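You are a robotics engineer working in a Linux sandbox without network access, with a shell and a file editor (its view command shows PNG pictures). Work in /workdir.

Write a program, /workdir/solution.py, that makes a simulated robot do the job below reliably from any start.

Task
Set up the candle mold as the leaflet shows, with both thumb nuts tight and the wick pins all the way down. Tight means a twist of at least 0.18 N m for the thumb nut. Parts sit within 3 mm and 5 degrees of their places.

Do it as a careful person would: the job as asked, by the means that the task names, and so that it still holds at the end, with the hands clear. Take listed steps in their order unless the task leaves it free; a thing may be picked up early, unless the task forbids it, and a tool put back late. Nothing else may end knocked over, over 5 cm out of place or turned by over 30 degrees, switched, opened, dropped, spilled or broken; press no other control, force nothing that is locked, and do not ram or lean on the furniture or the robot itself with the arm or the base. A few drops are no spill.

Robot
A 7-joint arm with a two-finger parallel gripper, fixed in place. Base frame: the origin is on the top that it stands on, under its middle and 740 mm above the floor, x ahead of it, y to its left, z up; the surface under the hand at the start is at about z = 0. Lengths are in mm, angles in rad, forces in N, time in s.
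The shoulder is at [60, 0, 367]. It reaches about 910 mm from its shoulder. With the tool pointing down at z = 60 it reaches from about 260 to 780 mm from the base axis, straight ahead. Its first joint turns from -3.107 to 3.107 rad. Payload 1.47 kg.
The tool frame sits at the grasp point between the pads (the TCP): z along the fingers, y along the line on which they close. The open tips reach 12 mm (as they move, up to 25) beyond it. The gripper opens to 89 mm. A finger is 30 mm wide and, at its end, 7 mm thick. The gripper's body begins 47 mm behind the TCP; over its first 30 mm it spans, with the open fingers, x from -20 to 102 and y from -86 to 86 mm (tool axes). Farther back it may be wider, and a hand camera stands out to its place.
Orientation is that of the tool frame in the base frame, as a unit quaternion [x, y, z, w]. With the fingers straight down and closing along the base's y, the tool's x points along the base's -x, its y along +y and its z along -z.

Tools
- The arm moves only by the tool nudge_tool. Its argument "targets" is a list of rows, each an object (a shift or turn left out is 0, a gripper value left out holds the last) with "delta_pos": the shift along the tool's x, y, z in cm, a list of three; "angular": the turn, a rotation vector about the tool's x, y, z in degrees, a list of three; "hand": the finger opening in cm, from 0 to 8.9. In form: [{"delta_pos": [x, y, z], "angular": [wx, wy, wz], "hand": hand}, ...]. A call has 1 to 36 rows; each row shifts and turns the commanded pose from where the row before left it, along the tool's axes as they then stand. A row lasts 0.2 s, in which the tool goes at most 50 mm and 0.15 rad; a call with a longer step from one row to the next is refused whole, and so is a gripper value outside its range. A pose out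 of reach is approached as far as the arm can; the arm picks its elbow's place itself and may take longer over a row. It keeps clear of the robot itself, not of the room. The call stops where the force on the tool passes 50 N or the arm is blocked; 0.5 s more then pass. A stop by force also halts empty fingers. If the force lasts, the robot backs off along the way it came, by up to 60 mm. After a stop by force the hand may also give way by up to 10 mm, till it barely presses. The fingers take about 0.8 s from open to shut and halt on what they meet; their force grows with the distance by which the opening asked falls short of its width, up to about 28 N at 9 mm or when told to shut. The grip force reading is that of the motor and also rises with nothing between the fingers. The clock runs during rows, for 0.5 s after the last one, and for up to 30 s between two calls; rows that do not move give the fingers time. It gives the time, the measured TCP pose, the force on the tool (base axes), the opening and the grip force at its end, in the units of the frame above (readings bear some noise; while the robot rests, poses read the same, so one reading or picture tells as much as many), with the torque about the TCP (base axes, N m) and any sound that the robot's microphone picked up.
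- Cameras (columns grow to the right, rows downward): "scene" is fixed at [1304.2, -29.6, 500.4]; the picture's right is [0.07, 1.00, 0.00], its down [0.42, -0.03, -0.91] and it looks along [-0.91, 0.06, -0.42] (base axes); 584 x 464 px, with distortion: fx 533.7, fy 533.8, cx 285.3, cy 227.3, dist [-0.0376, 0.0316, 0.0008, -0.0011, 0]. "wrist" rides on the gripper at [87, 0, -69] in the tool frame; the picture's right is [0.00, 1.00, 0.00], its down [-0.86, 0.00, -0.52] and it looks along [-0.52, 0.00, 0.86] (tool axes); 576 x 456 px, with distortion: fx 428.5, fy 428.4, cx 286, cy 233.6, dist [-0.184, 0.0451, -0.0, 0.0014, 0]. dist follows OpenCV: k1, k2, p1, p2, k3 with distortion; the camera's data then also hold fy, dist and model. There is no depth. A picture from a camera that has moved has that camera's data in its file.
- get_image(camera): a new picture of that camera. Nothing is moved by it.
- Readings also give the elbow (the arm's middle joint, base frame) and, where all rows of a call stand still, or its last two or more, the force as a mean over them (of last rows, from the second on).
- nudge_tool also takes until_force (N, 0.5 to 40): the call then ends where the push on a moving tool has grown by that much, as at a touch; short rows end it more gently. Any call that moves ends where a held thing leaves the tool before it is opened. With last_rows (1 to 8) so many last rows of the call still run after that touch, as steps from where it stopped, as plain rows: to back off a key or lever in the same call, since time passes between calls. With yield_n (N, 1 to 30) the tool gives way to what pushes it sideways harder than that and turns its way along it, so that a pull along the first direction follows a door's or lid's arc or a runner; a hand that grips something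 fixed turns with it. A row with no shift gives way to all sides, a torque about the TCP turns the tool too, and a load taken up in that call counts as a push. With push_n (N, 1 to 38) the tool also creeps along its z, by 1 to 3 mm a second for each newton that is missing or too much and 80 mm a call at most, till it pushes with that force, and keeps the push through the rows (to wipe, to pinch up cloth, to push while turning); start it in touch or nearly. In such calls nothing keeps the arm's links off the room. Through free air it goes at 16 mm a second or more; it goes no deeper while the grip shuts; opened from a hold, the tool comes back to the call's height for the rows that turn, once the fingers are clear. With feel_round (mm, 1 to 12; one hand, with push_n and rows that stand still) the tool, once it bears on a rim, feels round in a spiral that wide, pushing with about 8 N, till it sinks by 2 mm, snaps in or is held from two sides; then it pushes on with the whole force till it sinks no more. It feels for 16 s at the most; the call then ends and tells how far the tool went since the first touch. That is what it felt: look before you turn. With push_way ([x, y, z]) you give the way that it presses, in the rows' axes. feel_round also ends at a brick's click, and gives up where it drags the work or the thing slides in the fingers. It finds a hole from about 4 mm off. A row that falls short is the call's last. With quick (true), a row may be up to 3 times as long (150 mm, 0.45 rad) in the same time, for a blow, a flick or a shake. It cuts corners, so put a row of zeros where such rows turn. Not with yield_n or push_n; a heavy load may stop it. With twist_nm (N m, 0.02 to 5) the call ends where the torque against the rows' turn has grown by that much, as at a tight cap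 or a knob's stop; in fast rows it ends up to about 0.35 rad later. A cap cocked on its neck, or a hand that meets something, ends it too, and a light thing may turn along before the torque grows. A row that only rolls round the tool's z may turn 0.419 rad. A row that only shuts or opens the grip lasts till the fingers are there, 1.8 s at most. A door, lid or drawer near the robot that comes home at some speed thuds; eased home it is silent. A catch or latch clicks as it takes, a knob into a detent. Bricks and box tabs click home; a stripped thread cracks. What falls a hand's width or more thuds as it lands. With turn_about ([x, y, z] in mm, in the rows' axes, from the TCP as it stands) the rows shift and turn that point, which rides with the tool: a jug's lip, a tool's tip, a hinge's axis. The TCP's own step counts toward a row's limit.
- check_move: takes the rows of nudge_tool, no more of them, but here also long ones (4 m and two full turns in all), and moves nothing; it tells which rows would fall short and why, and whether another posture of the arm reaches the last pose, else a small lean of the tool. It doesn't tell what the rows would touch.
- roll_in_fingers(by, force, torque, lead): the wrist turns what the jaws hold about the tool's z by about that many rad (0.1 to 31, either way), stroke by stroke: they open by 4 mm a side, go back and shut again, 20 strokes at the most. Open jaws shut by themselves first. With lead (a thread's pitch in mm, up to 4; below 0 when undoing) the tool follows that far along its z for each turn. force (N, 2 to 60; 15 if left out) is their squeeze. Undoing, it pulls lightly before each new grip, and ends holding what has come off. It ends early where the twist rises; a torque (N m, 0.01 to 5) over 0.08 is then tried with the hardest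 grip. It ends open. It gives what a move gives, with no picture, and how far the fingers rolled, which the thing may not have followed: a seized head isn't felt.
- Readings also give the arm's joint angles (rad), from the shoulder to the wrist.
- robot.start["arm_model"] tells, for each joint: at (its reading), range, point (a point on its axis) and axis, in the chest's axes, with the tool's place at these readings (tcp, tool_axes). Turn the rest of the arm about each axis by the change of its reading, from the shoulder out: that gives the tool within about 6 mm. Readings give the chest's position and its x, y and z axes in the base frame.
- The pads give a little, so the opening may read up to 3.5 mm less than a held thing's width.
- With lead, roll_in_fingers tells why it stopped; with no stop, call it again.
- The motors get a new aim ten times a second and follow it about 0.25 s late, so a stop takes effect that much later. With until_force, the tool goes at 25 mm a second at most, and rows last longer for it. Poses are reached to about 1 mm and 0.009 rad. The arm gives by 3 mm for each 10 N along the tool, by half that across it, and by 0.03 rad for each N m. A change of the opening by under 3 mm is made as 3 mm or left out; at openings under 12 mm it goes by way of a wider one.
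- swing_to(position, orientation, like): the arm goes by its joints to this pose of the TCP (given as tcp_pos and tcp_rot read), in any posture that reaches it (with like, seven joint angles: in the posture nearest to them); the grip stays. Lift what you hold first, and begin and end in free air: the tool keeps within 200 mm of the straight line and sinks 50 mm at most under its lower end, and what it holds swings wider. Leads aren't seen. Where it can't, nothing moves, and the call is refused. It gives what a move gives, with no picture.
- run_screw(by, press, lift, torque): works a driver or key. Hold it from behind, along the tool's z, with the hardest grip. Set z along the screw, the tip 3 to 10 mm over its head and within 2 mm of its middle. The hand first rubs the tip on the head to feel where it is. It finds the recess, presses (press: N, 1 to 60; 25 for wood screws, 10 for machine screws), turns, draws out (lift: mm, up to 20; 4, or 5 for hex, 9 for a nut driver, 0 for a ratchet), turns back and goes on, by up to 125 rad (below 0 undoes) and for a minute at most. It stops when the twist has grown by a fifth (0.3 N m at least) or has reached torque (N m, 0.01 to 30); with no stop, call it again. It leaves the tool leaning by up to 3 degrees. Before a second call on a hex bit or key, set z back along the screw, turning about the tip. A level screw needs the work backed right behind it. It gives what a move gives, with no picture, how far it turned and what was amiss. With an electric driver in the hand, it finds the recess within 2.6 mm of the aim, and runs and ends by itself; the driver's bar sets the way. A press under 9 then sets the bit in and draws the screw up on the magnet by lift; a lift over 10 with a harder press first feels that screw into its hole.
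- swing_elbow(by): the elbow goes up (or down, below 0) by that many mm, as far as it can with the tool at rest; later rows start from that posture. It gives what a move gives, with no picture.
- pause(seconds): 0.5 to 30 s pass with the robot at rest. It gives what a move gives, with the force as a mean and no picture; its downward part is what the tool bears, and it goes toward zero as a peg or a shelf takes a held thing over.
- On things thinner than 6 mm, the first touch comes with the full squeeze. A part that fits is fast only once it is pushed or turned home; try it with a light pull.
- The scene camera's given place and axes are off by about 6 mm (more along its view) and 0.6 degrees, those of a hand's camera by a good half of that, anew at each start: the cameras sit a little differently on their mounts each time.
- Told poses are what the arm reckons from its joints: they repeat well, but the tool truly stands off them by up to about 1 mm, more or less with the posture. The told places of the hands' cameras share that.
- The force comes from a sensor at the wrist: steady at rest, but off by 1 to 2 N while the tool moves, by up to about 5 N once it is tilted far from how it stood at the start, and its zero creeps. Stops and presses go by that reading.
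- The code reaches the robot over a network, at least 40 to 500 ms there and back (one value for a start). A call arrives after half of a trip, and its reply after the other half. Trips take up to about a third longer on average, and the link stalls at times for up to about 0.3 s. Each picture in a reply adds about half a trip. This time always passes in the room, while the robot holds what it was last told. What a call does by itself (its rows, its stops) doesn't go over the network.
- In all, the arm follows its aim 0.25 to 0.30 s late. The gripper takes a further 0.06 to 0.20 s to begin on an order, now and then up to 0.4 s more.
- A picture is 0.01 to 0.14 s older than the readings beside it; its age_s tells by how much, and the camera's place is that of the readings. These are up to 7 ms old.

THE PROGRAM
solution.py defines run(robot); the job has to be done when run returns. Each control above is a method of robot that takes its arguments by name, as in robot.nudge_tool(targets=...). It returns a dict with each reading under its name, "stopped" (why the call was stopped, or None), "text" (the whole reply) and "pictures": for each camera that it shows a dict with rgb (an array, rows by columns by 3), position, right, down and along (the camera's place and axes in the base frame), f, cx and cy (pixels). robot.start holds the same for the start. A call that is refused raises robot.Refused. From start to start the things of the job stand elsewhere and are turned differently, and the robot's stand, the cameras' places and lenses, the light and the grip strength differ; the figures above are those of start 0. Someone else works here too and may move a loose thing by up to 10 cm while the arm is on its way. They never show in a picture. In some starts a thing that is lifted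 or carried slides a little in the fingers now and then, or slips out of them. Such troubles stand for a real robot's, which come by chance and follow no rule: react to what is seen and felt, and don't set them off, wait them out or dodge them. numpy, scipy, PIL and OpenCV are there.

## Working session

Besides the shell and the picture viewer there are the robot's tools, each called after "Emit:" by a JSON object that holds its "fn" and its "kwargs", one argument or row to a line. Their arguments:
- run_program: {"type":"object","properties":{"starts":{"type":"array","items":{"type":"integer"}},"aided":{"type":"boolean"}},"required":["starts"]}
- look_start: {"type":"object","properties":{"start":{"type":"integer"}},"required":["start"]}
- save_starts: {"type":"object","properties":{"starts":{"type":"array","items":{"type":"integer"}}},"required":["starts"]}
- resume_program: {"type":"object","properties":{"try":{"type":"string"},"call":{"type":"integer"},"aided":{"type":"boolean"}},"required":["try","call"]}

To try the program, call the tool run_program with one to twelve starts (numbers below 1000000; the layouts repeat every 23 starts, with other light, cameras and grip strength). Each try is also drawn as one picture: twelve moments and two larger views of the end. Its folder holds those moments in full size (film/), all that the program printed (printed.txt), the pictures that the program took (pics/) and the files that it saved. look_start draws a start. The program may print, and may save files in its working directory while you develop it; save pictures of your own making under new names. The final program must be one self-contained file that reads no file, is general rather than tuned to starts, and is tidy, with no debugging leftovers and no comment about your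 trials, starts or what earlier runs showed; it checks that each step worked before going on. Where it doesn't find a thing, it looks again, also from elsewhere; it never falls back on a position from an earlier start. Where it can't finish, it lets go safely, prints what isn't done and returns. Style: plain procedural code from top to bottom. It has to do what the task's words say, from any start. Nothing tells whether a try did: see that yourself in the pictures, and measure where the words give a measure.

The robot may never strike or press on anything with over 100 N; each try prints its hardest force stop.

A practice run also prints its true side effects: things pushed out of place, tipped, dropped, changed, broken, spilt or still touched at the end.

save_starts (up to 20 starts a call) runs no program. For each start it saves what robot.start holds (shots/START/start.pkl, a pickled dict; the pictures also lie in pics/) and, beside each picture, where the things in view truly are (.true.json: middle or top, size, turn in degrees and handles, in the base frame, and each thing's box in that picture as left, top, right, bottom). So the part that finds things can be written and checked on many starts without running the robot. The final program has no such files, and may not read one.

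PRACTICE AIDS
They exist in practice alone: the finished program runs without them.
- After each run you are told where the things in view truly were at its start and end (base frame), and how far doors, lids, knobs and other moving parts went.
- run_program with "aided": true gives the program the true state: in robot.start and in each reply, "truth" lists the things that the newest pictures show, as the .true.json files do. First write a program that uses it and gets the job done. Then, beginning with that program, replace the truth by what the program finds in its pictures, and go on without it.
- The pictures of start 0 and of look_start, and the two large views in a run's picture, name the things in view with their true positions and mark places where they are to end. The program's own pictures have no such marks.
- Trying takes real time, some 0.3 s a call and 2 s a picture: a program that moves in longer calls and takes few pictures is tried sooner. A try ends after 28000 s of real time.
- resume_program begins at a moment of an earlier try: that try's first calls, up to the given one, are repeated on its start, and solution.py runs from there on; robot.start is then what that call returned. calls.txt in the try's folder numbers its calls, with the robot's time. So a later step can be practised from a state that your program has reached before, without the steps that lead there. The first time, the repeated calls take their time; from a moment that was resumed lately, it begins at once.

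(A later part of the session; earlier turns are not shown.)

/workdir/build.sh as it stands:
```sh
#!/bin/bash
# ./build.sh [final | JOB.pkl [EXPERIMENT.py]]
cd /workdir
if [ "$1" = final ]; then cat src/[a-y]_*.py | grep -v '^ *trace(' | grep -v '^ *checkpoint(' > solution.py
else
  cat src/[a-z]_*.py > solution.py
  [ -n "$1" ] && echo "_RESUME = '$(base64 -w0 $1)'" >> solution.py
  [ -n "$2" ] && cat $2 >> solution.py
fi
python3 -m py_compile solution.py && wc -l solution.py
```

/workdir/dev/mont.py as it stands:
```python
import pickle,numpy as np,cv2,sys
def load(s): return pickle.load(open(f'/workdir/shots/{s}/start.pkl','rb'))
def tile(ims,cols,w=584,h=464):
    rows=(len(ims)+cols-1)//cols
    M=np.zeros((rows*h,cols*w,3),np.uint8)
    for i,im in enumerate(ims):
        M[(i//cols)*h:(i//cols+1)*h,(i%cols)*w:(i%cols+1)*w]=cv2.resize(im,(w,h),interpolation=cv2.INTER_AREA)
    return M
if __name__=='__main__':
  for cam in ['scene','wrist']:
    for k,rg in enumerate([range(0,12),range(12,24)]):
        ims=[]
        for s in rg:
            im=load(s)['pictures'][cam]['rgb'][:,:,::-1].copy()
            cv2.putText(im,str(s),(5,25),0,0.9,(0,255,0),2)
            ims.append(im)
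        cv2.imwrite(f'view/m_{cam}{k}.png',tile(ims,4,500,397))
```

```bash
cd /workdir && cat src/e_steps.py; cat src/y_run.py; cat src/z_dev.py
```

```text
# ---------------------------------------------------------------- taking and putting down

def carrying_height(job):
    """The height of the TCP at which the held part passes over everything on the bench."""
    return CLEAR_HEIGHT + HEIGHT[job["held"]["kind"]] + np.linalg.inv(job["in hand"])[2, 3]


def tool_for(job, goal):
    return goal @ np.linalg.inv(job["in hand"])


def held_above(job, goal):
    return (job["tool"] @ job["in hand"])[2, 3] - goal[2, 3]


def fingers_on(job, kind):
    return abs(job["opening"] - 2 * HALF[kind] + 1) < 3


def hover_over(job, part, grip):
    """Brings the open hand over the part, and tells whether things there stand as they were last seen."""
    planned = part["pose"]
    before = [(other, other["pose"]) for other in job["parts"] if other["pose"] is not None]
    try:
        travel(job, lifted_clear(part["kind"], planned) @ grip, opening=89)
        in_reach = reachable(job, planned @ grip)
    except job["robot"].Refused:
        in_reach = False
    if not in_reach:
        job["barred"].append(planned @ grip)
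        return False
    if part["name"] not in update_parts(job, [photograph(job)], planned[:2, 3], 150):
        if part["name"] not in update_parts(job, [look_at(job, planned[:3, 3], 400)], planned[:2, 3], 200):
            part["pose"] = None
        return False
    trace("  seen", between(planned, part["pose"])[:3, 3], turn_of(between(planned, part["pose"])))
    return (all(apart(other["pose"], pose) < 6 for other, pose in before)
            and np.linalg.norm(turn_of(between(planned, part["pose"]))) < 0.1)


def find_flats(job, part, grip):
    """Grips a nut anew till the pads lie on two of its eight flats: on its corners it rolls when it is turned."""
    first, points = part["pose"], obstacles(job, part)
    off = np.pi / 8 - np.arccos(min(1.0, job["opening"] / (2 * HALF["nut"] - 0.1)))
    for turn in (off, -off):
        pose = first @ level(0, 0, 0, turn)
        if job["opening"] > NUT_ON_FLATS and awkwardness("nut", pose, grip, points) < np.inf:
            trace("  regrip", job["opening"], turn)
            set_opening(job, OPENING["nut"])
            move(job, [pose @ grip], rest=1)
            set_opening(job, 0)
            part["pose"] = pose


def close_on(job, part, grip):
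    """Goes down round the part as it was last seen, grips it, looks how it sits in the fingers and lifts it."""
    kind = part["kind"]
    grasp = part["pose"] @ grip
    move(job, [lifted_clear(kind, part["pose"]) @ grip], opening=OPENING[kind])
    if feel_way(job, grasp[2, 3] - job["aim"][2, 3], 5):
        if "blocked" in job["reply"]["stopped"]:
            job["barred"].append(grasp)
        raise RuntimeError(f"the hand met something on its way to the {part['name']}")
    move(job, [grasp], rest=1)
    set_opening(job, 0)
    if not fingers_on(job, kind):
        raise RuntimeError(f"the fingers did not close on the {part['name']}")
    if kind == "nut" and grasp[2, 2] < -0.999:
        find_flats(job, part, grip)
    pose, fitting, _ = fit_part([photograph(job)], kind, part["pose"], GRIPPED, (12, 6, 3, 2))
    trace("  gripped", job["opening"], "moved", between(part["pose"], pose)[:3, 3], "off", between(job["tool"] @ np.linalg.inv(grip), pose)[:3, 3], "fit", fitting)
    if fitting < 0.5:
        raise RuntimeError(f"the {part['name']} does not sit well in the fingers")
    job["held"], job["in hand"] = part, between(job["tool"], pose)
    move(job, [raised(job["aim"], 45 if kind == "pin" else 20)], 8)
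    move(job, [no_lower(job["aim"], carrying_height(job))])


def pick_up(job, part, goal):
    """Lifts the part in a grip that suits the goal and returns the goal, turned to suit the grip.

    A part that can't be gripped that way where it stands is first put down in a better place.
    Without a goal that is all that is done.
    """
    kind = part["kind"]
    for _ in range(12):
        if part["pose"] is None:
            survey(job)
        if part["pose"] is None:
            raise RuntimeError(f"the {part['name']} was not found")
        plan = goal is not None and plan_grip(job, part, [goal], grips_for(part, True))
        direct = bool(plan)
        plan = plan or plan_grip(job, part, free_places(job, part), grips_for(part, False))
        if not plan:
            raise RuntimeError(f"there is no room to grip the {part['name']}")
        part["pose"], grip, target = plan
        if not hover_over(job, part, grip):
            continue
        close_on(job, part, grip)
        if direct and not (kind == "nut" and job["opening"] > NUT_ON_FLATS):
            return target
        put_down(job)
        if goal is None:
            return None
    raise RuntimeError(f"the {part['name']} could not be picked up")


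def check_hold(job):
    """Makes sure that the part is still held, and notes it if it has slid in the fingers."""
    kind = job["held"]["kind"]
    if not fingers_on(job, kind):
        raise RuntimeError(f"the {job['held']['name']} slipped out of the fingers")
    view, expected = photograph(job), job["tool"] @ job["in hand"]
    unmoved = fit_part([view], kind, expected, GRIPPED / 10, (3, 2))[1]
    trace("  in hand", unmoved)
    if unmoved < 0.65:
        pose, fitting, _ = max((fit_part([view], kind, raised(expected, -drop), SLID, (12, 6, 3, 2))
                                for drop in np.arange(-3, GRIP_DEPTH[kind], 3)), key=lambda fit: fit[1])
        trace("  slid?", between(expected, pose)[:3, 3], turn_of(between(expected, pose)) * 1000, fitting)
        if fitting > max(0.5, unmoved + 0.15):
            job["in hand"] = between(job["tool"], pose)


def release(job):
    """Opens the fingers and takes the hand up."""
    part, job["held"] = job["held"], None
    part["pose"] = job["tool"] @ job["in hand"]
    set_opening(job, OPENING[part["kind"]])
    move(job, [raised(job["aim"], GRIP_DEPTH[part["kind"]])], 10)
    move(job, [no_lower(job["aim"], CLEAR_HEIGHT + 30)], rest=4)


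def put_down(job):
    """Sets the held part on the bench where there is room."""
    part, grip = job["held"], np.linalg.inv(job["in hand"])
    cost, place = easiest(job, part, free_places(job, part), grip, obstacles(job, part))
    if cost == np.inf:
        raise RuntimeError(f"there is no room to put the {part['name']} down")
    travel(job, raised(tool_for(job, place), 110), carrying_height(job))
    check_hold(job)
    move(job, [raised(tool_for(job, place), 110)])
    touched = feel_way(job, -100, 4) or feel_way(job, -16, 4, 1.0)
    check_hold(job)
    trace("  put down", touched, held_above(job, place))
    if not touched or held_above(job, place) > 12:
        raise RuntimeError(f"the {part['name']} could not be put down")
    release(job)
    part["pose"] = place


def recover(job):
    """Gets the hand clear and empty after something has gone wrong."""
    part = job["held"]
    if part is not None and not fingers_on(job, part["kind"]):
        job["held"], part["pose"], part["fell"] = None, None, True
    if job["held"] is None:
        set_opening(job, min(job["opening"] + 12, 89))
        move(job, [no_lower(job["aim"], CLEAR_HEIGHT + 30)], 15)
    else:
        move(job, [no_lower(job["aim"], carrying_height(job))], 15)
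        if part["kind"] == "pin":
            thread_pin(job, part["pose"], BLOCK_TOP)
            release(job)
        else:
            put_down(job)


# ---------------------------------------------------------------- tubes and bridge

def confirm(job, part, goal, view):
    """Tells whether the view shows the part at its goal, and notes that."""
    pose, fitting, shown = fit_part([view], part["kind"], goal, CLOSE_BY, (6, 3, 2))
    trace("  confirm", part["name"], between(goal, pose)[:3, 3], np.degrees(heading(between(goal, pose))), "fit", fitting, shown)
    part["placed"] = bool(fitting > MIN_FIT[part["kind"]] - 0.1 and shown > 0.4
                          and np.linalg.norm(pose[:3, 3] - goal[:3, 3]) < 3)
    if part["placed"]:
        part["pose"] = raised(turned_like(part["kind"], pose, goal), goal[2, 3] - pose[2, 3])
    return part["placed"]


def fit_over(job, goal, entry, points, tolerance, force):
    """Lowers the held part onto its seat. It first meets the mold at entry above the goal;
    the points, in its own frame, are those that have to find their way."""
    travel(job, raised(tool_for(job, goal), entry + 20), carrying_height(job))
    check_hold(job)
    for x, y in SEARCH:
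        above = raised(tool_for(job, goal @ level(2.5 * tolerance * x, 2.5 * tolerance * y, 0)), entry + 5)
        settle(job, above, carry(job["in hand"], points), tolerance)
        feel_way(job, -10, 5, 1.0) or feel_way(job, -entry, force, 2.0)
        check_hold(job)
        trace("  seat", x, y, held_above(job, goal), job["reply"]["ft_force"])
        if held_above(job, goal) < 2.5:
            return
        move(job, [raised(job["aim"], entry + 5 - held_above(job, goal))], 4)
    raise RuntimeError(f"the {job['held']['name']} did not go onto its place")


def tube_place(job, kind):
    return job["mold"] @ level(TUBES[kind], 0, PLATE[2] + HEIGHT[kind])


def make_room(job, bridge):
    """Lays the bridge aside if the tubes, once they stand, would leave no room to grip it."""
    parts = [dict(part, pose=tube_place(job, part["kind"])) if part["kind"] in TUBES else part for part in job["parts"]]
    if bridge["pose"] is not None and not plan_grip(dict(job, parts=parts), bridge,
                                                    [job["mold"] @ level(0, 0, BRIDGE_TOP)], grips_for(bridge, True)):
        pick_up(job, bridge, None)


def seat(job, part, goal, entry, points, tolerance, force):
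    if part["pose"] is None and confirm(job, part, goal, look_at(job, goal[:3, 3], 260)):
        return
    goal = pick_up(job, part, goal)
    fit_over(job, goal, entry, points, tolerance, force)
    release(job)
    if not confirm(job, part, goal, photograph(job)):
        part["pose"] = None
        raise RuntimeError(f"the {part['name']} does not sit in its place")


def seat_tube(job, part):
    kind = part["kind"]
    seat(job, part, tube_place(job, kind), PLUG_TOP - PLATE[2], [(0, 0, -HEIGHT[kind])], 0.6, 8)


def seat_bridge(job, part):
    seat(job, part, job["mold"] @ level(0, 0, BRIDGE_TOP), STUD_TOP - BRIDGE_TOP + HEIGHT["bridge"],
         [(x, 0, -HEIGHT["bridge"]) for x in STUDS], 0.45, 12)


# ---------------------------------------------------------------- thumb nuts

def catch_thread(job, goal):
    """Sets the held nut on its stud and turns it, till a light pull no longer lifts it off."""
    entry = STUD_TOP - BRIDGE_TOP
    goal = goal @ level(0, 0, 0, wrist_roll(tool_for(job, goal)) + FIRST_TURN / 2)
    height = carrying_height(job)
    for x, y in SEARCH[:7]:
        travel(job, raised(tool_for(job, goal), entry + 14), height)
        check_hold(job)
        if job["opening"] > NUT_ON_FLATS + 0.3 or job["in hand"][2, 2] > -0.9985:
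            raise RuntimeError(f"the {job['held']['name']} sits askew in the fingers")
        centre, height = job["in hand"][:3, 3] * (1, 1, 0), 0
        settle(job, raised(tool_for(job, goal @ level(2 * x, 2 * y, 0)), entry + 2.5), [centre], 0.6)
        rows = [{}] * 7 + [{"angular": [0, 0, np.degrees(FIRST_TURN / 10)]}] * 10 + [{}]
        reply = note(job, job["robot"].nudge_tool(targets=rows, turn_about=centre.tolist(), push_n=4))
        job["aim"] = job["tool"]
        trace("  nut turned", between(goal, job["tool"] @ job["in hand"])[:3, 3], reply["ft_force"], reply["stopped"])
        pulled = feel_way(job, 14, 11, 1.0)
        trace("  nut pulled", pulled, held_above(job, goal), job["reply"]["ft_force"])
        if pulled and fingers_on(job, "nut") and held_above(job, goal) < entry:
            return
    raise RuntimeError(f"the {job['held']['name']} did not catch the thread")


def nut_on_stud(job, part, pose, view):
    """Tells whether the view shows the nut on its stud, and notes how high it stands."""
    found, fitting, _ = fit_part([view], "nut", pose, ON_STUD, (16, 8, 4, 2))
    trace("  nut at", between(pose, found)[:2, 3], found[2, 3] - BRIDGE_TOP - HEIGHT["nut"], fitting)
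    part["placed"] = bool(fitting > 0.65 and apart(found, pose) < 4.5)
    part["pose"] = raised(pose, found[2, 3] - pose[2, 3]) if part["placed"] else None
    return part["placed"]


def start_nut(job, part, x):
    goal = job["mold"] @ level(x, 0, BRIDGE_TOP + HEIGHT["nut"])
    started, part["to go"] = raised(goal, NUT_TRAVEL), NUT_RUN
    if part["pose"] is None and nut_on_stud(job, part, started, look_at(job, goal[:3, 3], 220)):
        return
    catch_thread(job, raised(pick_up(job, part, started), -NUT_TRAVEL))
    started[:2, 3] = (job["tool"] @ job["in hand"])[:2, 3]
    release(job)
    if not nut_on_stud(job, part, started, photograph(job)):
        raise RuntimeError(f"the {part['name']} does not sit on its stud")


def roll_nut(job, part, by):
    """Turns the nut between the fingers by so much, or till it is tight; returns the twist that ended it, or 0."""
    left = part["to go"] - by
    for _ in range(6):
        reply = note(job, job["robot"].roll_in_fingers(by=float(min(part["to go"] - left, 31)), torque=TWIST, lead=PITCH))
        job["aim"] = job["tool"]
        part["to go"] -= reply["fingers rolled"]
        trace("  rolled", reply["fingers rolled"], reply["strokes"], reply["stopped"], job["tool"][:3, 3], reply["time_s"])
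        if reply["stopped"]:
            slipping = re.search(r"at about ([0-9.]+) N m", reply["stopped"])
            if not slipping and "twist" not in reply["stopped"]:
                raise RuntimeError(f"the {part['name']} could not be turned: {reply['stopped']}")
            return float(slipping[1]) if slipping else TWIST
        if part["to go"] < left + 0.5:
            break
    return 0.0


def turn_nut(job, part, by):
    """Turns a nut on its stud by so much at most, looks at it, and tells whether it is down and tight."""
    pose, before = part["pose"], part["to go"]
    grasp = hand_pose(pose[:3, 3] + (0, 0, 13.5), bearing(pose[:3, 3]))
    travel(job, raised(grasp, 22), opening=OPENING["nut"])
    if feel_way(job, -22, 5):
        raise RuntimeError(f"the hand met something on its way to the {part['name']}")
    twist = roll_nut(job, part, by)
    set_opening(job, OPENING["nut"])
    move(job, [raised(job["aim"], 22)], 8, rest=3)
    expected = no_lower(raised(pose, (part["to go"] - before) * PITCH / (2 * np.pi)), BRIDGE_TOP + HEIGHT["nut"])
    if not nut_on_stud(job, part, expected, photograph(job)):
        part["pose"] = expected
        raise RuntimeError(f"the {part['name']} does not sit on its stud")
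    return twist > TIGHT and part["pose"][2, 3] < BRIDGE_TOP + HEIGHT["nut"] + 1.8


def tighten_nuts(job, first, second):
    """A nut that bears down alone levers the bridge's other end up, so both are brought close to it first."""
    for part, short in ((first, 6.0), (second, 2.5)):
        if part["to go"] > short + 1:
            turn_nut(job, part, part["to go"] - short)
    tight = 0
    for part in (first, second) * 5:
        before = part["to go"]
        if not turn_nut(job, part, 40):
            tight = 0
        elif before - part["to go"] > 1.5:
            tight = 1
        else:
            tight += 1
        if tight == 3:
            return
    raise RuntimeError("the nuts do not come tight on the bridge")


# ---------------------------------------------------------------- wick pins

def thread_pin(job, goal, face):
    """Feels with the held pin's tip for the hole in a face at that height, and lets the pin down to the goal.

    A pin may lean between the pads, so the search runs mostly along them.
    """
    entry = face + HEIGHT["pin"] - goal[2, 3]
    travel(job, raised(tool_for(job, goal), entry + 20), carrying_height(job))
    for x, y in PIN_SEARCH:
        check_hold(job)
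        tool = tool_for(job, goal @ level(x, y, 0))
        move(job, [raised(tool, job["aim"][2, 3] - tool[2, 3])], 8, rest=2)
        touched = feel_way(job, entry - 9 - held_above(job, goal), 3, 1.5)
        trace("  peck", x, y, touched, held_above(job, goal) - entry)
        if not touched:
            feel_towards(job, raised(tool_for(job, goal), -3), 8, 3.0)
            trace("  down", held_above(job, goal), job["reply"]["ft_force"])
            return
        move(job, [raised(job["aim"], 7)], 7)
    raise RuntimeError(f"the {job['held']['name']} did not find its hole")


def press_home(job, goal):
    """Presses on a pin's head with the finger tips and returns how far above the goal it stops."""
    home = hand_pose(goal[:3, 3] + (0, 0, finger_reach(0)), bearing(goal[:3, 3]))
    travel(job, raised(home, max(job["aim"][2, 3] - home[2, 3], 15)), opening=0)
    feel_way(job, home[2, 3] + 6 - job["aim"][2, 3], 6)
    feel_way(job, home[2, 3] - 6 - job["aim"][2, 3], 6, 1.0)
    height = job["tool"][2, 3] - home[2, 3]
    move(job, [raised(job["aim"], 30)], 15)
    trace("  pressed", height)
    return height


def seat_pin(job, part, x):
    goal = job["parts"][3]["pose"] @ level(x, 0, PIN_HEAD)
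    if part["pose"] is not None or not confirm(job, part, goal, look_at(job, goal[:3, 3], 220)):
        thread_pin(job, pick_up(job, part, goal), BRIDGE_TOP)
        release(job)
        confirm(job, part, goal, photograph(job))
    part["placed"] = abs(press_home(job, goal)) < 2.5
    part["pose"] = goal if part["placed"] else None
    if not part["placed"]:
        raise RuntimeError(f"the {part['name']} is not all the way down")


def steps_of(job):
    tubes, bridge, nuts, pins = job["parts"][:3], job["parts"][3], job["parts"][4:6], job["parts"][6:]
    steps = [("making room for the tubes", make_room, bridge)]
    steps += [(f"standing the {tube['name']} on its plug", seat_tube, tube) for tube in tubes]
    steps += [("laying the bridge over the studs", seat_bridge, bridge)]
    steps += [(f"starting the {nut['name']} on its stud", start_nut, nut, x) for nut, x in zip(nuts, STUDS)]
    steps += [("tightening the nuts", tighten_nuts, *nuts)]
    steps += [(f"pushing the {pin['name']} down", seat_pin, pin, x) for pin, x in zip(pins, TUBES.values())]
    return steps


def succeeds(job, step, *arguments):
    try:
        step(job, *arguments)
    except (RuntimeError, job["robot"].Refused) as trouble:
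        print(f"Trouble: {trouble}")
        trace("!!", trouble)
        return False
    return True


def do_steps(job, first=0):
    steps = steps_of(job)
    for index in range(first, len(steps)):
        checkpoint(job, index)
        for _ in range(6):
            done = succeeds(job, *steps[index][1:])
            if done or not any(succeeds(job, recover) for _ in range(3)):
                break
        if not done:
            print("Not done: " + "; ".join(step[0] for step in steps[index:]))
            return
    move(job, [raised(job["aim"], 60)])
    print("The mold is set up.")


def run(robot):
    names = [*TUBES, "bridge", "first nut", "second nut", "first pin", "second pin", "third pin"]
    parts = [{"name": name, "kind": name if name in SIDES else name.split()[1], "pose": None, "placed": False, "fell": False}
             for name in names]
    job = {"robot": robot, "camera error": np.eye(4), "parts": parts, "held": None, "leaflet": None,
           "block": [], "barred": []}
    note(job, robot.start)
    job["aim"] = job["tool"]
    angle = bearing(job["tool"][:3, 3])
    travel(job, hand_pose(spot_at(angle, 420, 380), angle), 380)
    survey(job, find_mold(job))
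    do_steps(job)


import pickle, time, base64
np.set_printoptions(suppress=True, precision=2, linewidth=200)
_log = []
_base = 0
_RESUME = None


def trace(*things):
    with open("trace.txt", "a") as file:
        print(f"[{_base + len(_log)}]", *[f"{t:.2f}" if isinstance(t, float) else t for t in things], file=file)


def checkpoint(job, name):
    state = {k: v for k, v in job.items() if k != "robot"}
    state["reply"] = {k: v for k, v in job["reply"].items() if k not in ("pictures", "truth")}
    call = _base + len(_log)
    pickle.dump((call, name, state), open(f"job_{call}.pkl", "wb"))
    pickle.dump((job["mold"], job["camera error"]), open("cal.pkl", "wb"))
    trace("==", name, "t", job["reply"]["time_s"])


class _Spy:
    def __init__(self, robot):
        self._robot, self.start, self.Refused = robot, robot.start, robot.Refused

    def __getattr__(self, name):
        def call(**arguments):
            try:
                reply = getattr(self._robot, name)(**arguments)
            except self.Refused as refusal:
                _log.append(("refused " + name, arguments, {"text": str(refusal)}))
                raise
            slim = dict(reply)
            slim["pictures"] = {k: {a: b for a, b in v.items() if a != "rgb"} for k, v in reply.get("pictures", {}).items()}
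            _log.append((name, arguments, slim))
            return reply
        return call


_run = run


def run(robot):
    global _base
    began = time.process_time()
    try:
        if _RESUME:
            _base, name, job = pickle.loads(base64.b64decode(_RESUME))
            job["robot"] = _Spy(robot)
            pickle.dump((job["mold"], job["camera error"]), open("cal.pkl", "wb"))
            pickle.dump(job["reply"], open("first.pkl", "wb"))
            globals().get("_experiment", do_steps)(job, name)
        else:
            _run(_Spy(robot))
    except Exception:
        import traceback
        trace(traceback.format_exc())
        print("CRASH", traceback.format_exc().splitlines()[-1])
    finally:
        pickle.dump(_log, open("log.pkl", "wb"))
        print("cpu", round(time.process_time() - began), "calls", len(_log), "pictures", sum(c[0] == "get_image" for c in _log))
```

```bash
cd /workdir && ./build.sh && cat exp/e3.py && ls runs dev
```

```text
1455 solution.py


def _broadside(job):
    eye = np.array(job["robot"].start["pictures"]["scene"]["position"], float)
    angle = bearing(eye)
    spot = spot_at(angle, 640, 400)
    facing = np.arctan2(*(eye - spot)[1::-1])
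    travel(job, hand_pose(spot, facing, 0.0), 380)
    for opening in (89, 64, 37, 16, 0):
        move(job, [job["aim"]], rest=3, opening=opening)
        job["robot"].get_image(camera="scene")


def _lay(job, part, by):
    kind = part["kind"]
    pick_up(job, part, None if False else free_places(job, dict(part, kind="nut"))[0] @ level(0, 0, HEIGHT[kind] - 15))
    grip = np.linalg.inv(job["in hand"])
    tilt = np.arcsin(grip[2, 0]) + by
    rng = np.random.default_rng(int(job["reply"]["time_s"] * 10))
    place = free_places(job, dict(part, kind="round tube"))[rng.integers(3)][:3, 3]
    tool = hand_pose((place[0], place[1], 0), bearing(place) + rng.uniform(-1, 1), min(tilt, 1.2))
    corners = np.vstack([ring(0, HALF[kind] * 1.15, 0), ring(0, (1 if kind == "pin" else HALF[kind] * 1.15), -HEIGHT[kind])])
    low = carry(tool @ job["in hand"], corners)[:, 2].min()
    tool = raised(tool, 8 - low)
    travel(job, raised(tool, 130), carrying_height(job))
    feel_way(job, -130, 4, 6)
    job["held"] = None
    set_opening(job, OPENING[kind] + 20)
    move(job, [job["aim"] @ frame((0, 0, -40))])
    move(job, [no_lower(job["aim"], 200)])
    part["pose"] = level(place[0], place[1], 60)
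    part["kind"], part["was"], part["placed"] = "round tube", kind, True


def _pictures(job):
    set_opening(job, 89)
    for x, y in [(-180, -140), (-180, 90), (180, 90), (180, -140), (0, -260), (0, 110)]:
        look_at(job, carry(job["mold"], (x, y, 0)), 440)
    things = {}
    for call in _log[-18:]:
        for t in call[2].get("truth", []):
            if 20 < t.get("tilt", 0) < 160 and "leaflet" not in t["name"]:
                things[t["name"], round(t["centre"][0] / 30), round(t["centre"][1] / 30)] = t
    for t in things.values():
        trace("lying", t)
        for distance, roll in ((300, 0), (260, 1.2), (260, -1.2)):
            succeeds(job, look_at, np.array(t["centre"], float) + (6, -5, 0), distance, roll)


def do_steps(job):
    checkpoint(job, 0)
    succeeds(job, _broadside)
    parts = job["parts"]
    for part, by in ((parts[0], 0.85), (parts[1], 0.85), (parts[2], 0.85), (parts[6], 0.5), (parts[4], 1.15)):
        if not succeeds(job, _lay, part, by):
            succeeds(job, recover)
    checkpoint(job, 1)
    _pictures(job)
dev:
ba0.py
ba1.py
base.py
cal0.npy
calls.py
cam.py
lat.py
lib.py
m2.py
m3.py
maps.py
mont.py
sag.py
sheet.py
stand.py
t1.py
t10.py
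t11.py
t12.py
t13.py
t14.py
t15.py
t16.py
t17.py
t2.py
t3.py
t4.py
t5.py
t6.py
t7.py
t8.py
t9.py
tab.py
tt.py
zoom.py

runs:
002_start1
004_start0
005_start0
006_start0
007_start0
008_start0
009_start0
010_start18
010_start20
010_start23
010_start7
011_start1
011_start10
011_start20
011_start25
011_start32
011_start35
012_start23
013_start10
013_start23
014_start0
014_start1
015_start1
016_start1
016_start2
016_start3
016_start4
016_start5
016_start6
017_start1
017_start2
017_start23
017_start3
017_start5
017_start6
018_start0
018_start1
018_start10
018_start11
018_start12
018_start17
018_start18
018_start19
018_start4
018_start6
018_start7
018_start9
019_start0
019_start1
019_start13
019_start14
019_start16
019_start3
019_start5
019_start8
```

Emit:
{"fn": "run_program", "kwargs": {
  "starts": [9,11,15,21,22,30,41,24,27,29,33,36],
  "aided": true
}}

```text
start 9: the program ran to its end; ended at 918 s after 320 calls; force stops 0; side effects: none; picture: runs/020_start9/film.png
truly, at the start (base frame, mm): round mold tube middle [251.0, 142.0, 33.0], turned -100.0 degrees; square mold tube middle [229.0, 255.0, 33.0], turned -76.0 degrees; hexagonal mold tube middle [267.0, 17.0, 33.0], turned 91.0 degrees; wick bridge middle [465.0, 4.0, 7.0], turned 1.0 degrees; wick pin middle [697.0, 134.0, 59.0], turned 0.0 degrees; wick pin middle [749.0, 133.0, 59.0], turned 0.0 degrees; wick pin middle [802.0, 134.0, 59.0], turned 0.0 degrees; thumb nut middle [693.0, 33.0, 8.0], turned -120.0 degrees; thumb nut middle [667.0, -45.0, 8.0], turned 123.0 degrees; leaflet middle [465.0, 411.0, 133.0], turned 3.0 degrees
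truly, at the end (base frame, mm): round mold tube middle [378.0, 93.0, 49.0], turned -100.0 degrees; square mold tube middle [450.0, 93.0, 49.0], turned -90.0 degrees; hexagonal mold tube middle [522.0, 93.0, 49.0], turned 120.0 degrees; wick bridge middle [450.0, 93.0, 89.0], turned 0.0 degrees; wick pin middle [378.0, 94.0, 69.0], turned 4.0 degrees; wick pin middle [450.0, 94.0, 69.0], turned 0.0 degrees; wick pin middle [522.0, 94.0, 69.0], turned -2.0 degrees; thumb nut middle [575.0, 93.0, 103.0], turned -67.0 degrees; thumb nut middle [325.0, 93.0, 103.0], turned 149.0 degrees; leaflet middle [465.0, 411.0, 133.0], turned 3.0 degrees
The mold is set up.
cpu 28 calls 320 pictures 61

start 11: the program ran to its end; ended at 897 s after 328 calls; force stops 0; side effects: none; picture: runs/020_start11/film.png
truly, at the start (base frame, mm): round mold tube middle [118.0, 276.0, 33.0], turned 87.0 degrees; square mold tube middle [84.0, 363.0, 33.0], turned -82.0 degrees; hexagonal mold tube middle [243.0, 378.0, 33.0], turned -137.0 degrees; wick bridge middle [497.0, 116.0, 7.0], turned 6.0 degrees; wick pin middle [597.0, 334.0, 59.0], turned 0.0 degrees; wick pin middle [649.0, 333.0, 59.0], turned 0.0 degrees; wick pin middle [702.0, 334.0, 59.0], turned 0.0 degrees; thumb nut middle [663.0, 398.0, 8.0], turned 32.0 degrees; thumb nut middle [563.0, 196.0, 8.0], turned -125.0 degrees; leaflet middle [351.0, 577.0, 133.0], turned 1.0 degrees
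truly, at the end (base frame, mm): round mold tube middle [278.0, 293.0, 49.0], turned 56.0 degrees; square mold tube middle [350.0, 293.0, 49.0], turned -180.0 degrees; hexagonal mold tube middle [422.0, 293.0, 49.0], turned 120.0 degrees; wick bridge middle [350.0, 293.0, 89.0], turned 0.0 degrees; wick pin middle [279.0, 293.0, 69.0], turned 36.0 degrees; wick pin middle [351.0, 293.0, 69.0], turned 14.0 degrees; wick pin middle [423.0, 293.0, 69.0], turned 13.0 degrees; thumb nut middle [475.0, 293.0, 103.0], turned 146.0 degrees; thumb nut middle [225.0, 293.0, 103.0], turned -79.0 degrees; leaflet middle [351.0, 577.0, 133.0], turned 1.0 degrees
truly, parts that move: kitchen scale tare button slides from 0 (shut) to 2 (open) mm: -0 at the start, -0 to -0 on the way, -0 at the end
The mold is set up.
cpu 30 calls 328 pictures 63

start 15: the program ran to its end; ended at 972 s after 370 calls; force stops 0; side effects: none; picture: runs/020_start15/film.png
truly, at the start (base frame, mm): round mold tube middle [95.0, 616.0, 33.0], turned -168.0 degrees; square mold tube middle [356.0, 704.0, 33.0], turned 51.0 degrees; hexagonal mold tube middle [114.0, 760.0, 33.0], turned -170.0 degrees; wick bridge middle [164.0, 495.0, 7.0], turned -89.0 degrees; wick pin middle [284.0, 253.0, 59.0], turned -90.0 degrees; wick pin middle [284.0, 201.0, 59.0], turned -90.0 degrees; wick pin middle [284.0, 148.0, 59.0], turned -90.0 degrees; thumb nut middle [328.0, 398.0, 8.0], turned 38.0 degrees; thumb nut middle [4.0, 428.0, 8.0], turned -134.0 degrees
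truly, at the end (base frame, mm): round mold tube middle [243.0, 572.0, 49.0], turned 177.0 degrees; square mold tube middle [243.0, 500.0, 49.0], turned 90.0 degrees; hexagonal mold tube middle [243.0, 428.0, 49.0], turned -150.0 degrees; wick bridge middle [243.0, 501.0, 89.0], turned -90.0 degrees; wick pin middle [243.0, 573.0, 69.0], turned -60.0 degrees; wick pin middle [243.0, 501.0, 69.0], turned -56.0 degrees; wick pin middle [243.0, 429.0, 69.0], turned -87.0 degrees; thumb nut middle [243.0, 375.0, 103.0], turned 96.0 degrees; thumb nut middle [243.0, 625.0, 103.0], turned -158.0 degrees; leaflet middle [531.0, 489.0, 133.0], turned -83.0 degrees
truly, parts that move: kitchen scale tare button slides from 0 (shut) to 2 (open) mm: -0 at the start, -0 to -0 on the way, -0 at the end
Trouble: a move was stopped: stopped in row 4: the held thing left the tool; the commanded pose is now the measured one
Trouble: the fingers did not close on the second nut
The mold is set up.
cpu 36 calls 370 pictures 70

start 21: the program ran to its end; ended at 921 s after 358 calls; force stops 0; side effects: none; picture: runs/020_start21/film.png
truly, at the start (base frame, mm): round mold tube middle [257.0, 8.0, 33.0], turned 154.0 degrees; square mold tube middle [145.0, 261.0, 33.0], turned -26.0 degrees; hexagonal mold tube middle [369.0, 346.0, 33.0], turned 179.0 degrees; wick bridge middle [527.0, 32.0, 7.0], turned -47.0 degrees; wick pin middle [647.0, 284.0, 59.0], turned 0.0 degrees; wick pin middle [699.0, 283.0, 59.0], turned 0.0 degrees; wick pin middle [752.0, 284.0, 59.0], turned 0.0 degrees; thumb nut middle [454.0, 339.0, 8.0], turned -133.0 degrees; thumb nut middle [621.0, 376.0, 8.0], turned -47.0 degrees
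truly, at the end (base frame, mm): round mold tube middle [328.0, 243.0, 49.0], turned -176.0 degrees; square mold tube middle [400.0, 243.0, 49.0], turned -90.0 degrees; hexagonal mold tube middle [472.0, 243.0, 49.0], turned -180.0 degrees; wick bridge middle [401.0, 243.0, 89.0], turned 0.0 degrees; wick pin middle [329.0, 244.0, 69.0], turned 21.0 degrees; wick pin middle [401.0, 243.0, 69.0], turned 22.0 degrees; wick pin middle [473.0, 244.0, 69.0], turned 11.0 degrees; thumb nut middle [275.0, 243.0, 103.0], turned 135.0 degrees; thumb nut middle [525.0, 243.0, 103.0], turned 23.0 degrees; leaflet middle [314.0, 520.0, 133.0], turned -6.0 degrees
Trouble: the fingers did not close on the hexagonal tube
The mold is set up.
cpu 30 calls 358 pictures 66

start 22: the program ran to its end; ended at 925 s after 397 calls; force stops 0; side effects: none; picture: runs/020_start22/film.png
truly, at the start (base frame, mm): round mold tube middle [353.0, 353.0, 33.0], turned -30.0 degrees; square mold tube middle [152.0, 255.0, 33.0], turned -55.0 degrees; hexagonal mold tube middle [211.0, 347.0, 33.0], turned -87.0 degrees; wick bridge middle [358.0, 39.0, 7.0], turned 168.0 degrees; wick pin middle [647.0, 284.0, 59.0], turned 0.0 degrees; wick pin middle [699.0, 283.0, 59.0], turned 0.0 degrees; wick pin middle [752.0, 284.0, 59.0], turned 0.0 degrees; thumb nut middle [591.0, 340.0, 8.0], turned 180.0 degrees; thumb nut middle [584.0, 181.0, 8.0], turned -47.0 degrees
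truly, at the end (base frame, mm): round mold tube middle [328.0, 243.0, 49.0], turned -33.0 degrees; square mold tube middle [400.0, 243.0, 49.0], turned -90.0 degrees; hexagonal mold tube middle [472.0, 243.0, 49.0], turned 180.0 degrees; wick bridge middle [401.0, 243.0, 89.0], turned -180.0 degrees; wick pin middle [329.0, 243.0, 69.0], turned 28.0 degrees; wick pin middle [401.0, 243.0, 69.0], turned 29.0 degrees; wick pin middle [473.0, 243.0, 69.0], turned 44.0 degrees; thumb nut middle [275.0, 243.0, 103.0], turned -142.0 degrees; thumb nut middle [525.0, 243.0, 103.0], turned 52.0 degrees; leaflet middle [352.0, 545.0, 133.0], turned -1.0 degrees
truly, parts that move: kitchen scale tare button slides from 0 (shut) to 2 (open) mm: -0 at the start, -0 to -0 on the way, -0 at the end
Trouble: the fingers did not close on the first nut
Trouble: a move was stopped: stopped in row 6: the held thing left the tool; the commanded pose is now the measured one
The mold is set up.
cpu 32 calls 397 pictures 80

start 30: the program ran to its end; ended at 907 s after 325 calls; force stops 0; side effects: none; picture: runs/020_start30/film.png
truly, at the start (base frame, mm): round mold tube middle [101.0, 767.0, 33.0], turned 54.0 degrees; square mold tube middle [408.0, 538.0, 33.0], turned 88.0 degrees; hexagonal mold tube middle [104.0, 654.0, 33.0], turned 156.0 degrees; wick bridge middle [214.0, 518.0, 7.0], turned -87.0 degrees; wick pin middle [334.0, 303.0, 59.0], turned -90.0 degrees; wick pin middle [334.0, 251.0, 59.0], turned -90.0 degrees; wick pin middle [334.0, 198.0, 59.0], turned -90.0 degrees; thumb nut middle [443.0, 399.0, 8.0], turned 116.0 degrees; thumb nut middle [154.0, 428.0, 8.0], turned -143.0 degrees; leaflet middle [611.0, 451.0,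 133.0], turned -88.0 degrees
truly, at the end (base frame, mm): round mold tube middle [293.0, 622.0, 49.0], turned 39.0 degrees; square mold tube middle [293.0, 550.0, 49.0], turned 90.0 degrees; hexagonal mold tube middle [293.0, 478.0, 49.0], turned 150.0 degrees; wick bridge middle [294.0, 551.0, 89.0], turned -90.0 degrees; wick pin middle [294.0, 479.0, 69.0], turned -72.0 degrees; wick pin middle [293.0, 623.0, 69.0], turned -58.0 degrees; wick pin middle [294.0, 551.0, 69.0], turned -67.0 degrees; thumb nut middle [293.0, 425.0, 103.0], turned -168.0 degrees; thumb nut middle [293.0, 675.0, 103.0], turned -161.0 degrees; leaflet middle [611.0, 451.0, 133.0], turned -88.0 degrees
truly, parts that move: kitchen scale tare button slides from 0 (shut) to 2 (open) mm: -0 at the start, -0 to -0 on the way, -0 at the end
The mold is set up.
cpu 28 calls 325 pictures 60

start 41: the program ran to its end; ended at 421 s after 258 calls; force stops 0; side effects: none; picture: runs/020_start41/film.png
truly, at the start (base frame, mm): round mold tube middle [666.0, 4.0, 33.0], turned 103.0 degrees; square mold tube middle [817.0, -272.0, 33.0], turned 88.0 degrees; hexagonal mold tube middle [542.0, -362.0, 33.0], turned 6.0 degrees; wick bridge middle [554.0, -157.0, 7.0], turned 177.0 degrees; wick pin middle [353.0, -284.0, 59.0], turned -180.0 degrees; wick pin middle [301.0, -283.0, 59.0], turned -180.0 degrees; wick pin middle [248.0, -284.0, 59.0], turned -180.0 degrees; thumb nut middle [246.0, -399.0, 8.0], turned 164.0 degrees; thumb nut middle [587.0, -45.0, 8.0], turned 137.0 degrees
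truly, at the end (base frame, mm): round mold tube middle [672.0, -243.0, 49.0], turned 88.0 degrees; square mold tube middle [600.0, -243.0, 49.0], turned 90.0 degrees; hexagonal mold tube middle [528.0, -243.0, 49.0], turned 60.0 degrees; wick bridge middle [601.0, -243.0, 89.0], turned 180.0 degrees; wick pin middle [353.0, -284.0, 59.0], turned -180.0 degrees; wick pin middle [301.0, -283.0, 59.0], turned -180.0 degrees; wick pin middle [248.0, -284.0, 59.0], turned -180.0 degrees; thumb nut middle [375.0, -203.0, 8.0], turned -5.0 degrees; thumb nut middle [725.0, -243.0, 109.0], turned 56.0 degrees
truly, parts that move: kitchen scale tare button slides from 0 (shut) to 2 (open) mm: -0 at the start, -0 to -0 on the way, -0 at the end
Trouble: a swing was stopped: the held thing left the tool; the commanded pose is now the measured one
Trouble: the second nut does not sit well in the fingers
Trouble: the second nut does not sit well in the fingers
Trouble: the second nut does not sit well in the fingers
Trouble: the second nut does not sit well in the fingers
Trouble: the second nut does not sit well in the fingers
Not done: starting the second nut on its stud; tightening the nuts; pushing the first pin down; pushing the second pin down; pushing the third pin down
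cpu 27 calls 258 pictures 54

start 24: the program ran to its end; ended at 875 s after 315 calls; force stops 0; side effects: none; picture: runs/020_start24/film.png
truly, at the start (base frame, mm): round mold tube middle [745.0, 211.0, 33.0], turned -76.0 degrees; square mold tube middle [608.0, 38.0, 33.0], turned -64.0 degrees; hexagonal mold tube middle [568.0, 384.0, 33.0], turned 41.0 degrees; wick bridge middle [402.0, 268.0, 7.0], turned 78.0 degrees; wick pin middle [380.0, -93.0, 59.0], turned -135.0 degrees; wick pin middle [343.0, -129.0, 59.0], turned -135.0 degrees; wick pin middle [305.0, -167.0, 59.0], turned -135.0 degrees; thumb nut middle [166.0, -166.0, 8.0], turned -159.0 degrees; thumb nut middle [333.0, 58.0, 8.0], turned 101.0 degrees; leaflet middle [743.0, -95.0, 133.0], turned -139.0 degrees
truly, at the end (base frame, mm): round mold tube middle [577.0, 162.0, 49.0], turned -77.0 degrees; square mold tube middle [526.0, 111.0, 49.0], turned -45.0 degrees; hexagonal mold tube middle [475.0, 60.0, 49.0], turned 45.0 degrees; wick bridge middle [526.0, 111.0, 89.0], turned 45.0 degrees; wick pin middle [527.0, 111.0, 69.0], turned -104.0 degrees; wick pin middle [475.0, 60.0, 69.0], turned -90.0 degrees; wick pin middle [577.0, 162.0, 69.0], turned -89.0 degrees; thumb nut middle [437.0, 23.0, 103.0], turned -70.0 degrees; thumb nut middle [614.0, 199.0, 103.0], turned 104.0 degrees; leaflet middle [743.0, -95.0, 133.0], turned -139.0 degrees
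The mold is set up.
cpu 28 calls 315 pictures 59

start 27: the program ran to its end; ended at 961 s after 339 calls; force stops 0; side effects: none; picture: runs/020_start27/film.png
truly, at the start (base frame, mm): round mold tube middle [284.0, 791.0, 33.0], turned -165.0 degrees; square mold tube middle [387.0, 415.0, 33.0], turned 115.0 degrees; hexagonal mold tube middle [189.0, 570.0, 33.0], turned -61.0 degrees; wick bridge middle [154.0, 334.0, 7.0], turned -56.0 degrees; wick pin middle [334.0, 203.0, 59.0], turned -90.0 degrees; wick pin middle [333.0, 151.0, 59.0], turned -90.0 degrees; wick pin middle [334.0, 98.0, 59.0], turned -90.0 degrees; thumb nut middle [433.0, 197.0, 8.0], turned -49.0 degrees; thumb nut middle [450.0, 257.0, 8.0], turned 55.0 degrees
truly, at the end (base frame, mm): round mold tube middle [293.0, 522.0, 49.0], turned -180.0 degrees; square mold tube middle [294.0, 450.0, 49.0], turned 180.0 degrees; hexagonal mold tube middle [294.0, 378.0, 49.0], turned -30.0 degrees; wick bridge middle [293.0, 450.0, 89.0], turned -90.0 degrees; wick pin middle [293.0, 378.0, 69.0], turned -75.0 degrees; wick pin middle [294.0, 450.0, 69.0], turned -57.0 degrees; wick pin middle [294.0, 522.0, 69.0], turned -61.0 degrees; thumb nut middle [293.0, 325.0, 103.0], turned 41.0 degrees; thumb nut middle [293.0, 575.0, 103.0], turned 154.0 degrees; leaflet middle [560.0, 553.0, 133.0], turned -85.0 degrees
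truly, parts that move: kitchen scale tare button slides from 0 (shut) to 2 (open) mm: -0 at the start, -0 to -0 on the way, -0 at the end
Trouble: a move was stopped: stopped in row 1: the held thing left the tool; the commanded pose is now the measured one
The mold is set up.
cpu 31 calls 339 pictures 63

start 29: the program ran to its end; ended at 946 s after 386 calls; force stops 0; side effects: none; picture: runs/020_start29/film.png
truly, at the start (base frame, mm): round mold tube middle [259.0, 189.0, 33.0], turned 135.0 degrees; square mold tube middle [313.0, 426.0, 33.0], turned -157.0 degrees; hexagonal mold tube middle [47.0, 303.0, 33.0], turned 169.0 degrees; wick bridge middle [601.0, 128.0, 7.0], turned 153.0 degrees; wick pin middle [597.0, 334.0, 59.0], turned 0.0 degrees; wick pin middle [649.0, 333.0, 59.0], turned 0.0 degrees; wick pin middle [702.0, 334.0, 59.0], turned 0.0 degrees; thumb nut middle [410.0, 439.0, 8.0], turned -23.0 degrees; thumb nut middle [468.0, 463.0, 8.0], turned -116.0 degrees; leaflet middle [385.0, 608.0, 133.0], turned -1.0 degrees; milk pan middle [-150.0, 565.0, 49.0], turned 160.0 degrees
truly, at the end (base frame, mm): round mold tube middle [278.0, 293.0, 49.0], turned 135.0 degrees; square mold tube middle [350.0, 293.0, 49.0], turned 180.0 degrees; hexagonal mold tube middle [422.0, 293.0, 49.0], turned 60.0 degrees; wick bridge middle [350.0, 293.0, 89.0], turned 180.0 degrees; wick pin middle [520.0, 358.0, 8.0], turned -82.0 degrees; wick pin middle [279.0, 294.0, 69.0], turned 29.0 degrees; wick pin middle [351.0, 294.0, 69.0], turned 16.0 degrees; thumb nut middle [225.0, 293.0, 103.0], turned 5.0 degrees; thumb nut middle [475.0, 293.0, 103.0], turned 0.0 degrees; leaflet middle [385.0, 608.0, 133.0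], turned -1.0 degrees
truly, parts that move: kitchen scale tare button slides from 0 (shut) to 2 (open) mm: -0 at the start, -0 to -0 on the way, -0 at the end
Trouble: a swing was stopped: the held thing left the tool; the commanded pose is now the measured one
Trouble: there is no room to grip the third pin
Trouble: there is no room to grip the third pin
Trouble: there is no room to grip the third pin
Trouble: there is no room to grip the third pin
Trouble: there is no room to grip the third pin
Trouble: there is no room to grip the third pin
Not done: pushing the third pin down
cpu 37 calls 386 pictures 85

start 33: the program ran to its end; ended at 917 s after 327 calls; force stops 0; side effects: none; picture: runs/020_start33/film.png
truly, at the start (base frame, mm): round mold tube middle [336.0, 309.0, 33.0], turned 135.0 degrees; square mold tube middle [104.0, 342.0, 33.0], turned -59.0 degrees; hexagonal mold tube middle [214.0, 316.0, 33.0], turned 70.0 degrees; wick bridge middle [303.0, -30.0, 7.0], turned -161.0 degrees; wick pin middle [597.0, 234.0, 59.0], turned 0.0 degrees; wick pin middle [649.0, 233.0, 59.0], turned 0.0 degrees; wick pin middle [702.0, 234.0, 59.0], turned 0.0 degrees; thumb nut middle [717.0, 82.0, 8.0], turned 179.0 degrees; thumb nut middle [426.0, 287.0, 8.0], turned 59.0 degrees; leaflet middle [431.0, 481.0, 133.0], turned 5.0 degrees
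truly, at the end (base frame, mm): round mold tube middle [278.0, 193.0, 49.0], turned 124.0 degrees; square mold tube middle [350.0, 193.0, 49.0], turned 180.0 degrees; hexagonal mold tube middle [422.0, 193.0, 49.0], turned 60.0 degrees; wick bridge middle [351.0, 193.0, 89.0], turned -180.0 degrees; wick pin middle [279.0, 192.0, 69.0], turned 27.0 degrees; wick pin middle [351.0, 193.0, 69.0], turned 16.0 degrees; wick pin middle [423.0, 193.0, 69.0], turned 11.0 degrees; thumb nut middle [225.0, 193.0, 103.0], turned -132.0 degrees; thumb nut middle [475.0, 193.0, 103.0], turned 83.0 degrees; leaflet middle [431.0, 481.0, 133.0], turned 5.0 degrees
Trouble: the fingers did not close on the round tube
The mold is set up.
cpu 34 calls 327 pictures 63

start 36: the program ran to its end; ended at 896 s after 345 calls; force stops 0; side effects: none; picture: runs/020_start36/film.png
truly, at the start (base frame, mm): round mold tube middle [171.0, 247.0, 33.0], turned 179.0 degrees; square mold tube middle [456.0, 395.0, 33.0], turned 61.0 degrees; hexagonal mold tube middle [301.0, 442.0, 33.0], turned -61.0 degrees; wick bridge middle [340.0, 104.0, 7.0], turned 126.0 degrees; wick pin middle [647.0, 334.0, 59.0], turned 0.0 degrees; wick pin middle [699.0, 333.0, 59.0], turned 0.0 degrees; wick pin middle [752.0, 334.0, 59.0], turned 0.0 degrees; thumb nut middle [673.0, 440.0, 8.0], turned -41.0 degrees; thumb nut middle [545.0, 458.0, 8.0], turned 4.0 degrees
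truly, at the end (base frame, mm): round mold tube middle [329.0, 293.0, 49.0], turned 164.0 degrees; square mold tube middle [400.0, 293.0, 49.0], turned 0.0 degrees; hexagonal mold tube middle [472.0, 293.0, 49.0], turned -60.0 degrees; wick bridge middle [399.0, 292.0, 89.0], turned 180.0 degrees; wick pin middle [327.0, 293.0, 69.0], turned 20.0 degrees; wick pin middle [400.0, 292.0, 69.0], turned 18.0 degrees; wick pin middle [472.0, 292.0, 69.0], turned 57.0 degrees; thumb nut middle [525.0, 293.0, 103.0], turned 26.0 degrees; thumb nut middle [275.0, 293.0, 103.0], turned 46.0 degrees; leaflet middle [347.0, 606.0, 133.0], turned 0.0 degrees
truly, parts that move: kitchen scale tare button slides from 0 (shut) to 2 (open) mm: -0 at the start, -0 to -0 on the way, -0 at the end
The mold is set up.
cpu 29 calls 345 pictures 66
```

```bash
cd /workdir && grep -n -A60 '== 6' runs/020_start41/trace.txt | cut -c1-220 | head -80; ls runs/020_start41/pics | tail -22; cat dev/lib.py
```

```text
67:[167] == 6 t 276.20
68-[167]   plan second nut 0.59 tilt 0.00 at [ 0.    0.   12.32] rolls 0.11 -0.00
69-[170]   check every row is in reach
70-[171]   seen [0.24 0.47 0.  ] [-0.  0.  0.]
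71-[175]   regrip 26.40 0.20
72-[178]   regrip 26.80 -0.20
73-[182]   gripped 24.90 moved [ 0.43 -0.33  0.29] off [ 0.98 -0.47  0.31] fit 0.96
74-[185] !! a swing was stopped: the held thing left the tool; the commanded pose is now the measured one
75-[190]   nut at [-0.16  0.85] -9.11 0.20
76-[203]   found first pin [ 352.03 -283.12] 13.81
77-[203]   found second pin [ 246.35 -283.8 ] 19.89
78-[203]   found third pin [ 300.18 -282.32] -16.35
79-[203]   found second nut [ 376.76 -203.5 ] 2.37
80-[203]   plan second nut 0.67 tilt 0.00 at [ 0.    0.   12.32] rolls 0.70 -0.00
81-[206]   check every row is in reach
82-[207]   seen [-0.05 -0.56 -0.  ] [ 0. -0.  0.]
83-[212]   gripped 24.90 moved [ 2.29 -1.37 -0.21] off [ 2.38 -1.45 -0.39] fit 0.35
84-[212] !! the second nut does not sit well in the fingers
85-[214]   plan second nut 0.67 tilt 0.00 at [ 0.    0.   12.32] rolls 0.70 -0.00
86-[217]   check every row is in reach
87-[218]   seen [-0.17 -0.45  0.  ] [-0.  0.  0.]
88-[223]   gripped 24.90 moved [ 2.53 -0.96 -0.3 ] off [ 3.04 -0.94 -0.29] fit 0.39
89-[223] !! the second nut does not sit well in the fingers
90-[225]   plan second nut 0.67 tilt 0.00 at [ 0.    0.   12.32] rolls 0.69 -0.00
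91-[228]   check every row is in reach
92-[229]   seen [ 0.18 -0.35 -0.  ] [ 0.  0. -0.]
93-[234]   gripped 24.90 moved [ 2.59 -1.25 -0.22] off [ 2.95 -1.58 -0.4 ] fit 0.31
94-[234] !! the second nut does not sit well in the fingers
95-[236]   plan second nut 0.67 tilt 0.00 at [ 0.    0.   12.32] rolls 0.69 -0.00
96-[239]   check every row is in reach
97-[240]   seen [ 0.07 -0.1   0.  ] [ 0. -0.  0.]
98-[245]   gripped 24.90 moved [ 2.66 -1.34 -0.27] off [ 2.26 -1.3  -0.36] fit 0.36
99-[245] !! the second nut does not sit well in the fingers
100-[247]   plan second nut 0.67 tilt 0.00 at [ 0.    0.   12.32] rolls 0.69 -0.00
101-[250]   check every row is in reach
102-[251]   seen [-0.03 -0.45 -0.  ] [-0.  0.  0.]
103-[256]   gripped 24.90 moved [ 2.63 -1.41 -0.15] off [ 2.78 -1.69 -0.34] fit 0.31
104-[256] !! the second nut does not sit well in the fingers
235_wrist.json
235_wrist.png
240_wrist.json
240_wrist.png
245_wrist.json
245_wrist.png
252_wrist.json
252_wrist.png
257_wrist.json
257_wrist.png
264_wrist.json
264_wrist.png
269_wrist.json
269_wrist.png
276_wrist.json
276_wrist.png
281_wrist.json
281_wrist.png
287_wrist.json
287_wrist.png
293_wrist.json
293_wrist.png
import glob,json,pickle,sys,time,os
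import numpy as np, cv2
np.set_printoptions(suppress=True,precision=2,linewidth=200)
exec(''.join(open(f).read() for f in sorted(glob.glob('/workdir/src/[a-y]_*.py'))))
trace=print; checkpoint=lambda *a:None
def loadpic(f):
    j=json.load(open(f[:-4]+'.json')); j['rgb']=cv2.imread(f)[:,:,::-1].copy(); return j
def start(s): return pickle.load(open(f'/workdir/shots/{s}/start.pkl','rb'))
NAMES={'round mold tube':'round tube','square mold tube':'square tube','hexagonal mold tube':'hexagonal tube','wick bridge':'bridge','wick pin':'pin','thumb nut':'nut'}
def truth(s): return [(NAMES[t['name']],np.array(t['centre']),t['yaw']) for t in json.load(open(f'/workdir/shots/{s%23}/pics/000_scene.true.json'))['things'] if t['name'] in NAMES]
def overlay(view,kind,pose,k=2,reach=2):
    im=cv2.resize(np.clip(view['image'],0,255).astype(np.uint8)[...,::-1],None,fx=k,fy=k,interpolation=cv2.INTER_CUBIC)
    e=find_edges(view,kind,pose,reach); m=misfit(view,pose,e)
    for p,f,r in zip(project(view,carry(pose,e[0])),e[3],m):
        cv2.circle(im,(int((p[0]+.5)*k*4-2),int((p[1]+.5)*k*4-2)),4,(0,255,0) if f and abs(r)<.9 else (255,0,255),-1,cv2.LINE_AA,2)
    return im
def views_of(run,error=None):
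    L=pickle.load(open(run+'/log.pkl','rb')); fs=sorted(glob.glob(run+'/pics/*_wrist.png'))[1:]
    if error is None: error=pickle.load(open(run+'/cal.pkl','rb'))[1]
    out=[]; last=None; k=0
    for i,(n,a,r) in enumerate(L):
        if 'tcp_pos' in r: last=r
        if n=='get_image' and a['camera']=='wrist':
            p=dict(r['pictures']['wrist']); p['rgb']=cv2.imread(fs[k])[:,:,::-1].copy(); v=make_view(p); v['file']=fs[k]; k+=1
            v['pose']=v['told']@error; v['tool']=frame(last['tcp_pos'],Rotation.from_quat(last['tcp_rot']).as_rotvec()); v['fingers']=hand_boxes(last['grip_width'])[:8]; v['call']=i; v['truth']=r.get('truth'); v['opening']=last['grip_width']
            out.append(v)
    return out
def crop(view,kind,pose,half=32,k=5,marks=True):
    c=project(view,pose[:3,3]); im=overlay(view,kind,pose,k) if marks else cv2.resize(np.clip(view['image'],0,255).astype(np.uint8)[...,::-1],None,fx=k,fy=k,interpolation=cv2.INTER_CUBIC)
    return cv2.getRectSubPix(im,(2*half*k,2*half*k),(float(c[0]*k),float(c[1]*k)))
sys.path.insert(0,'/workdir/dev')
from mont import tile
```

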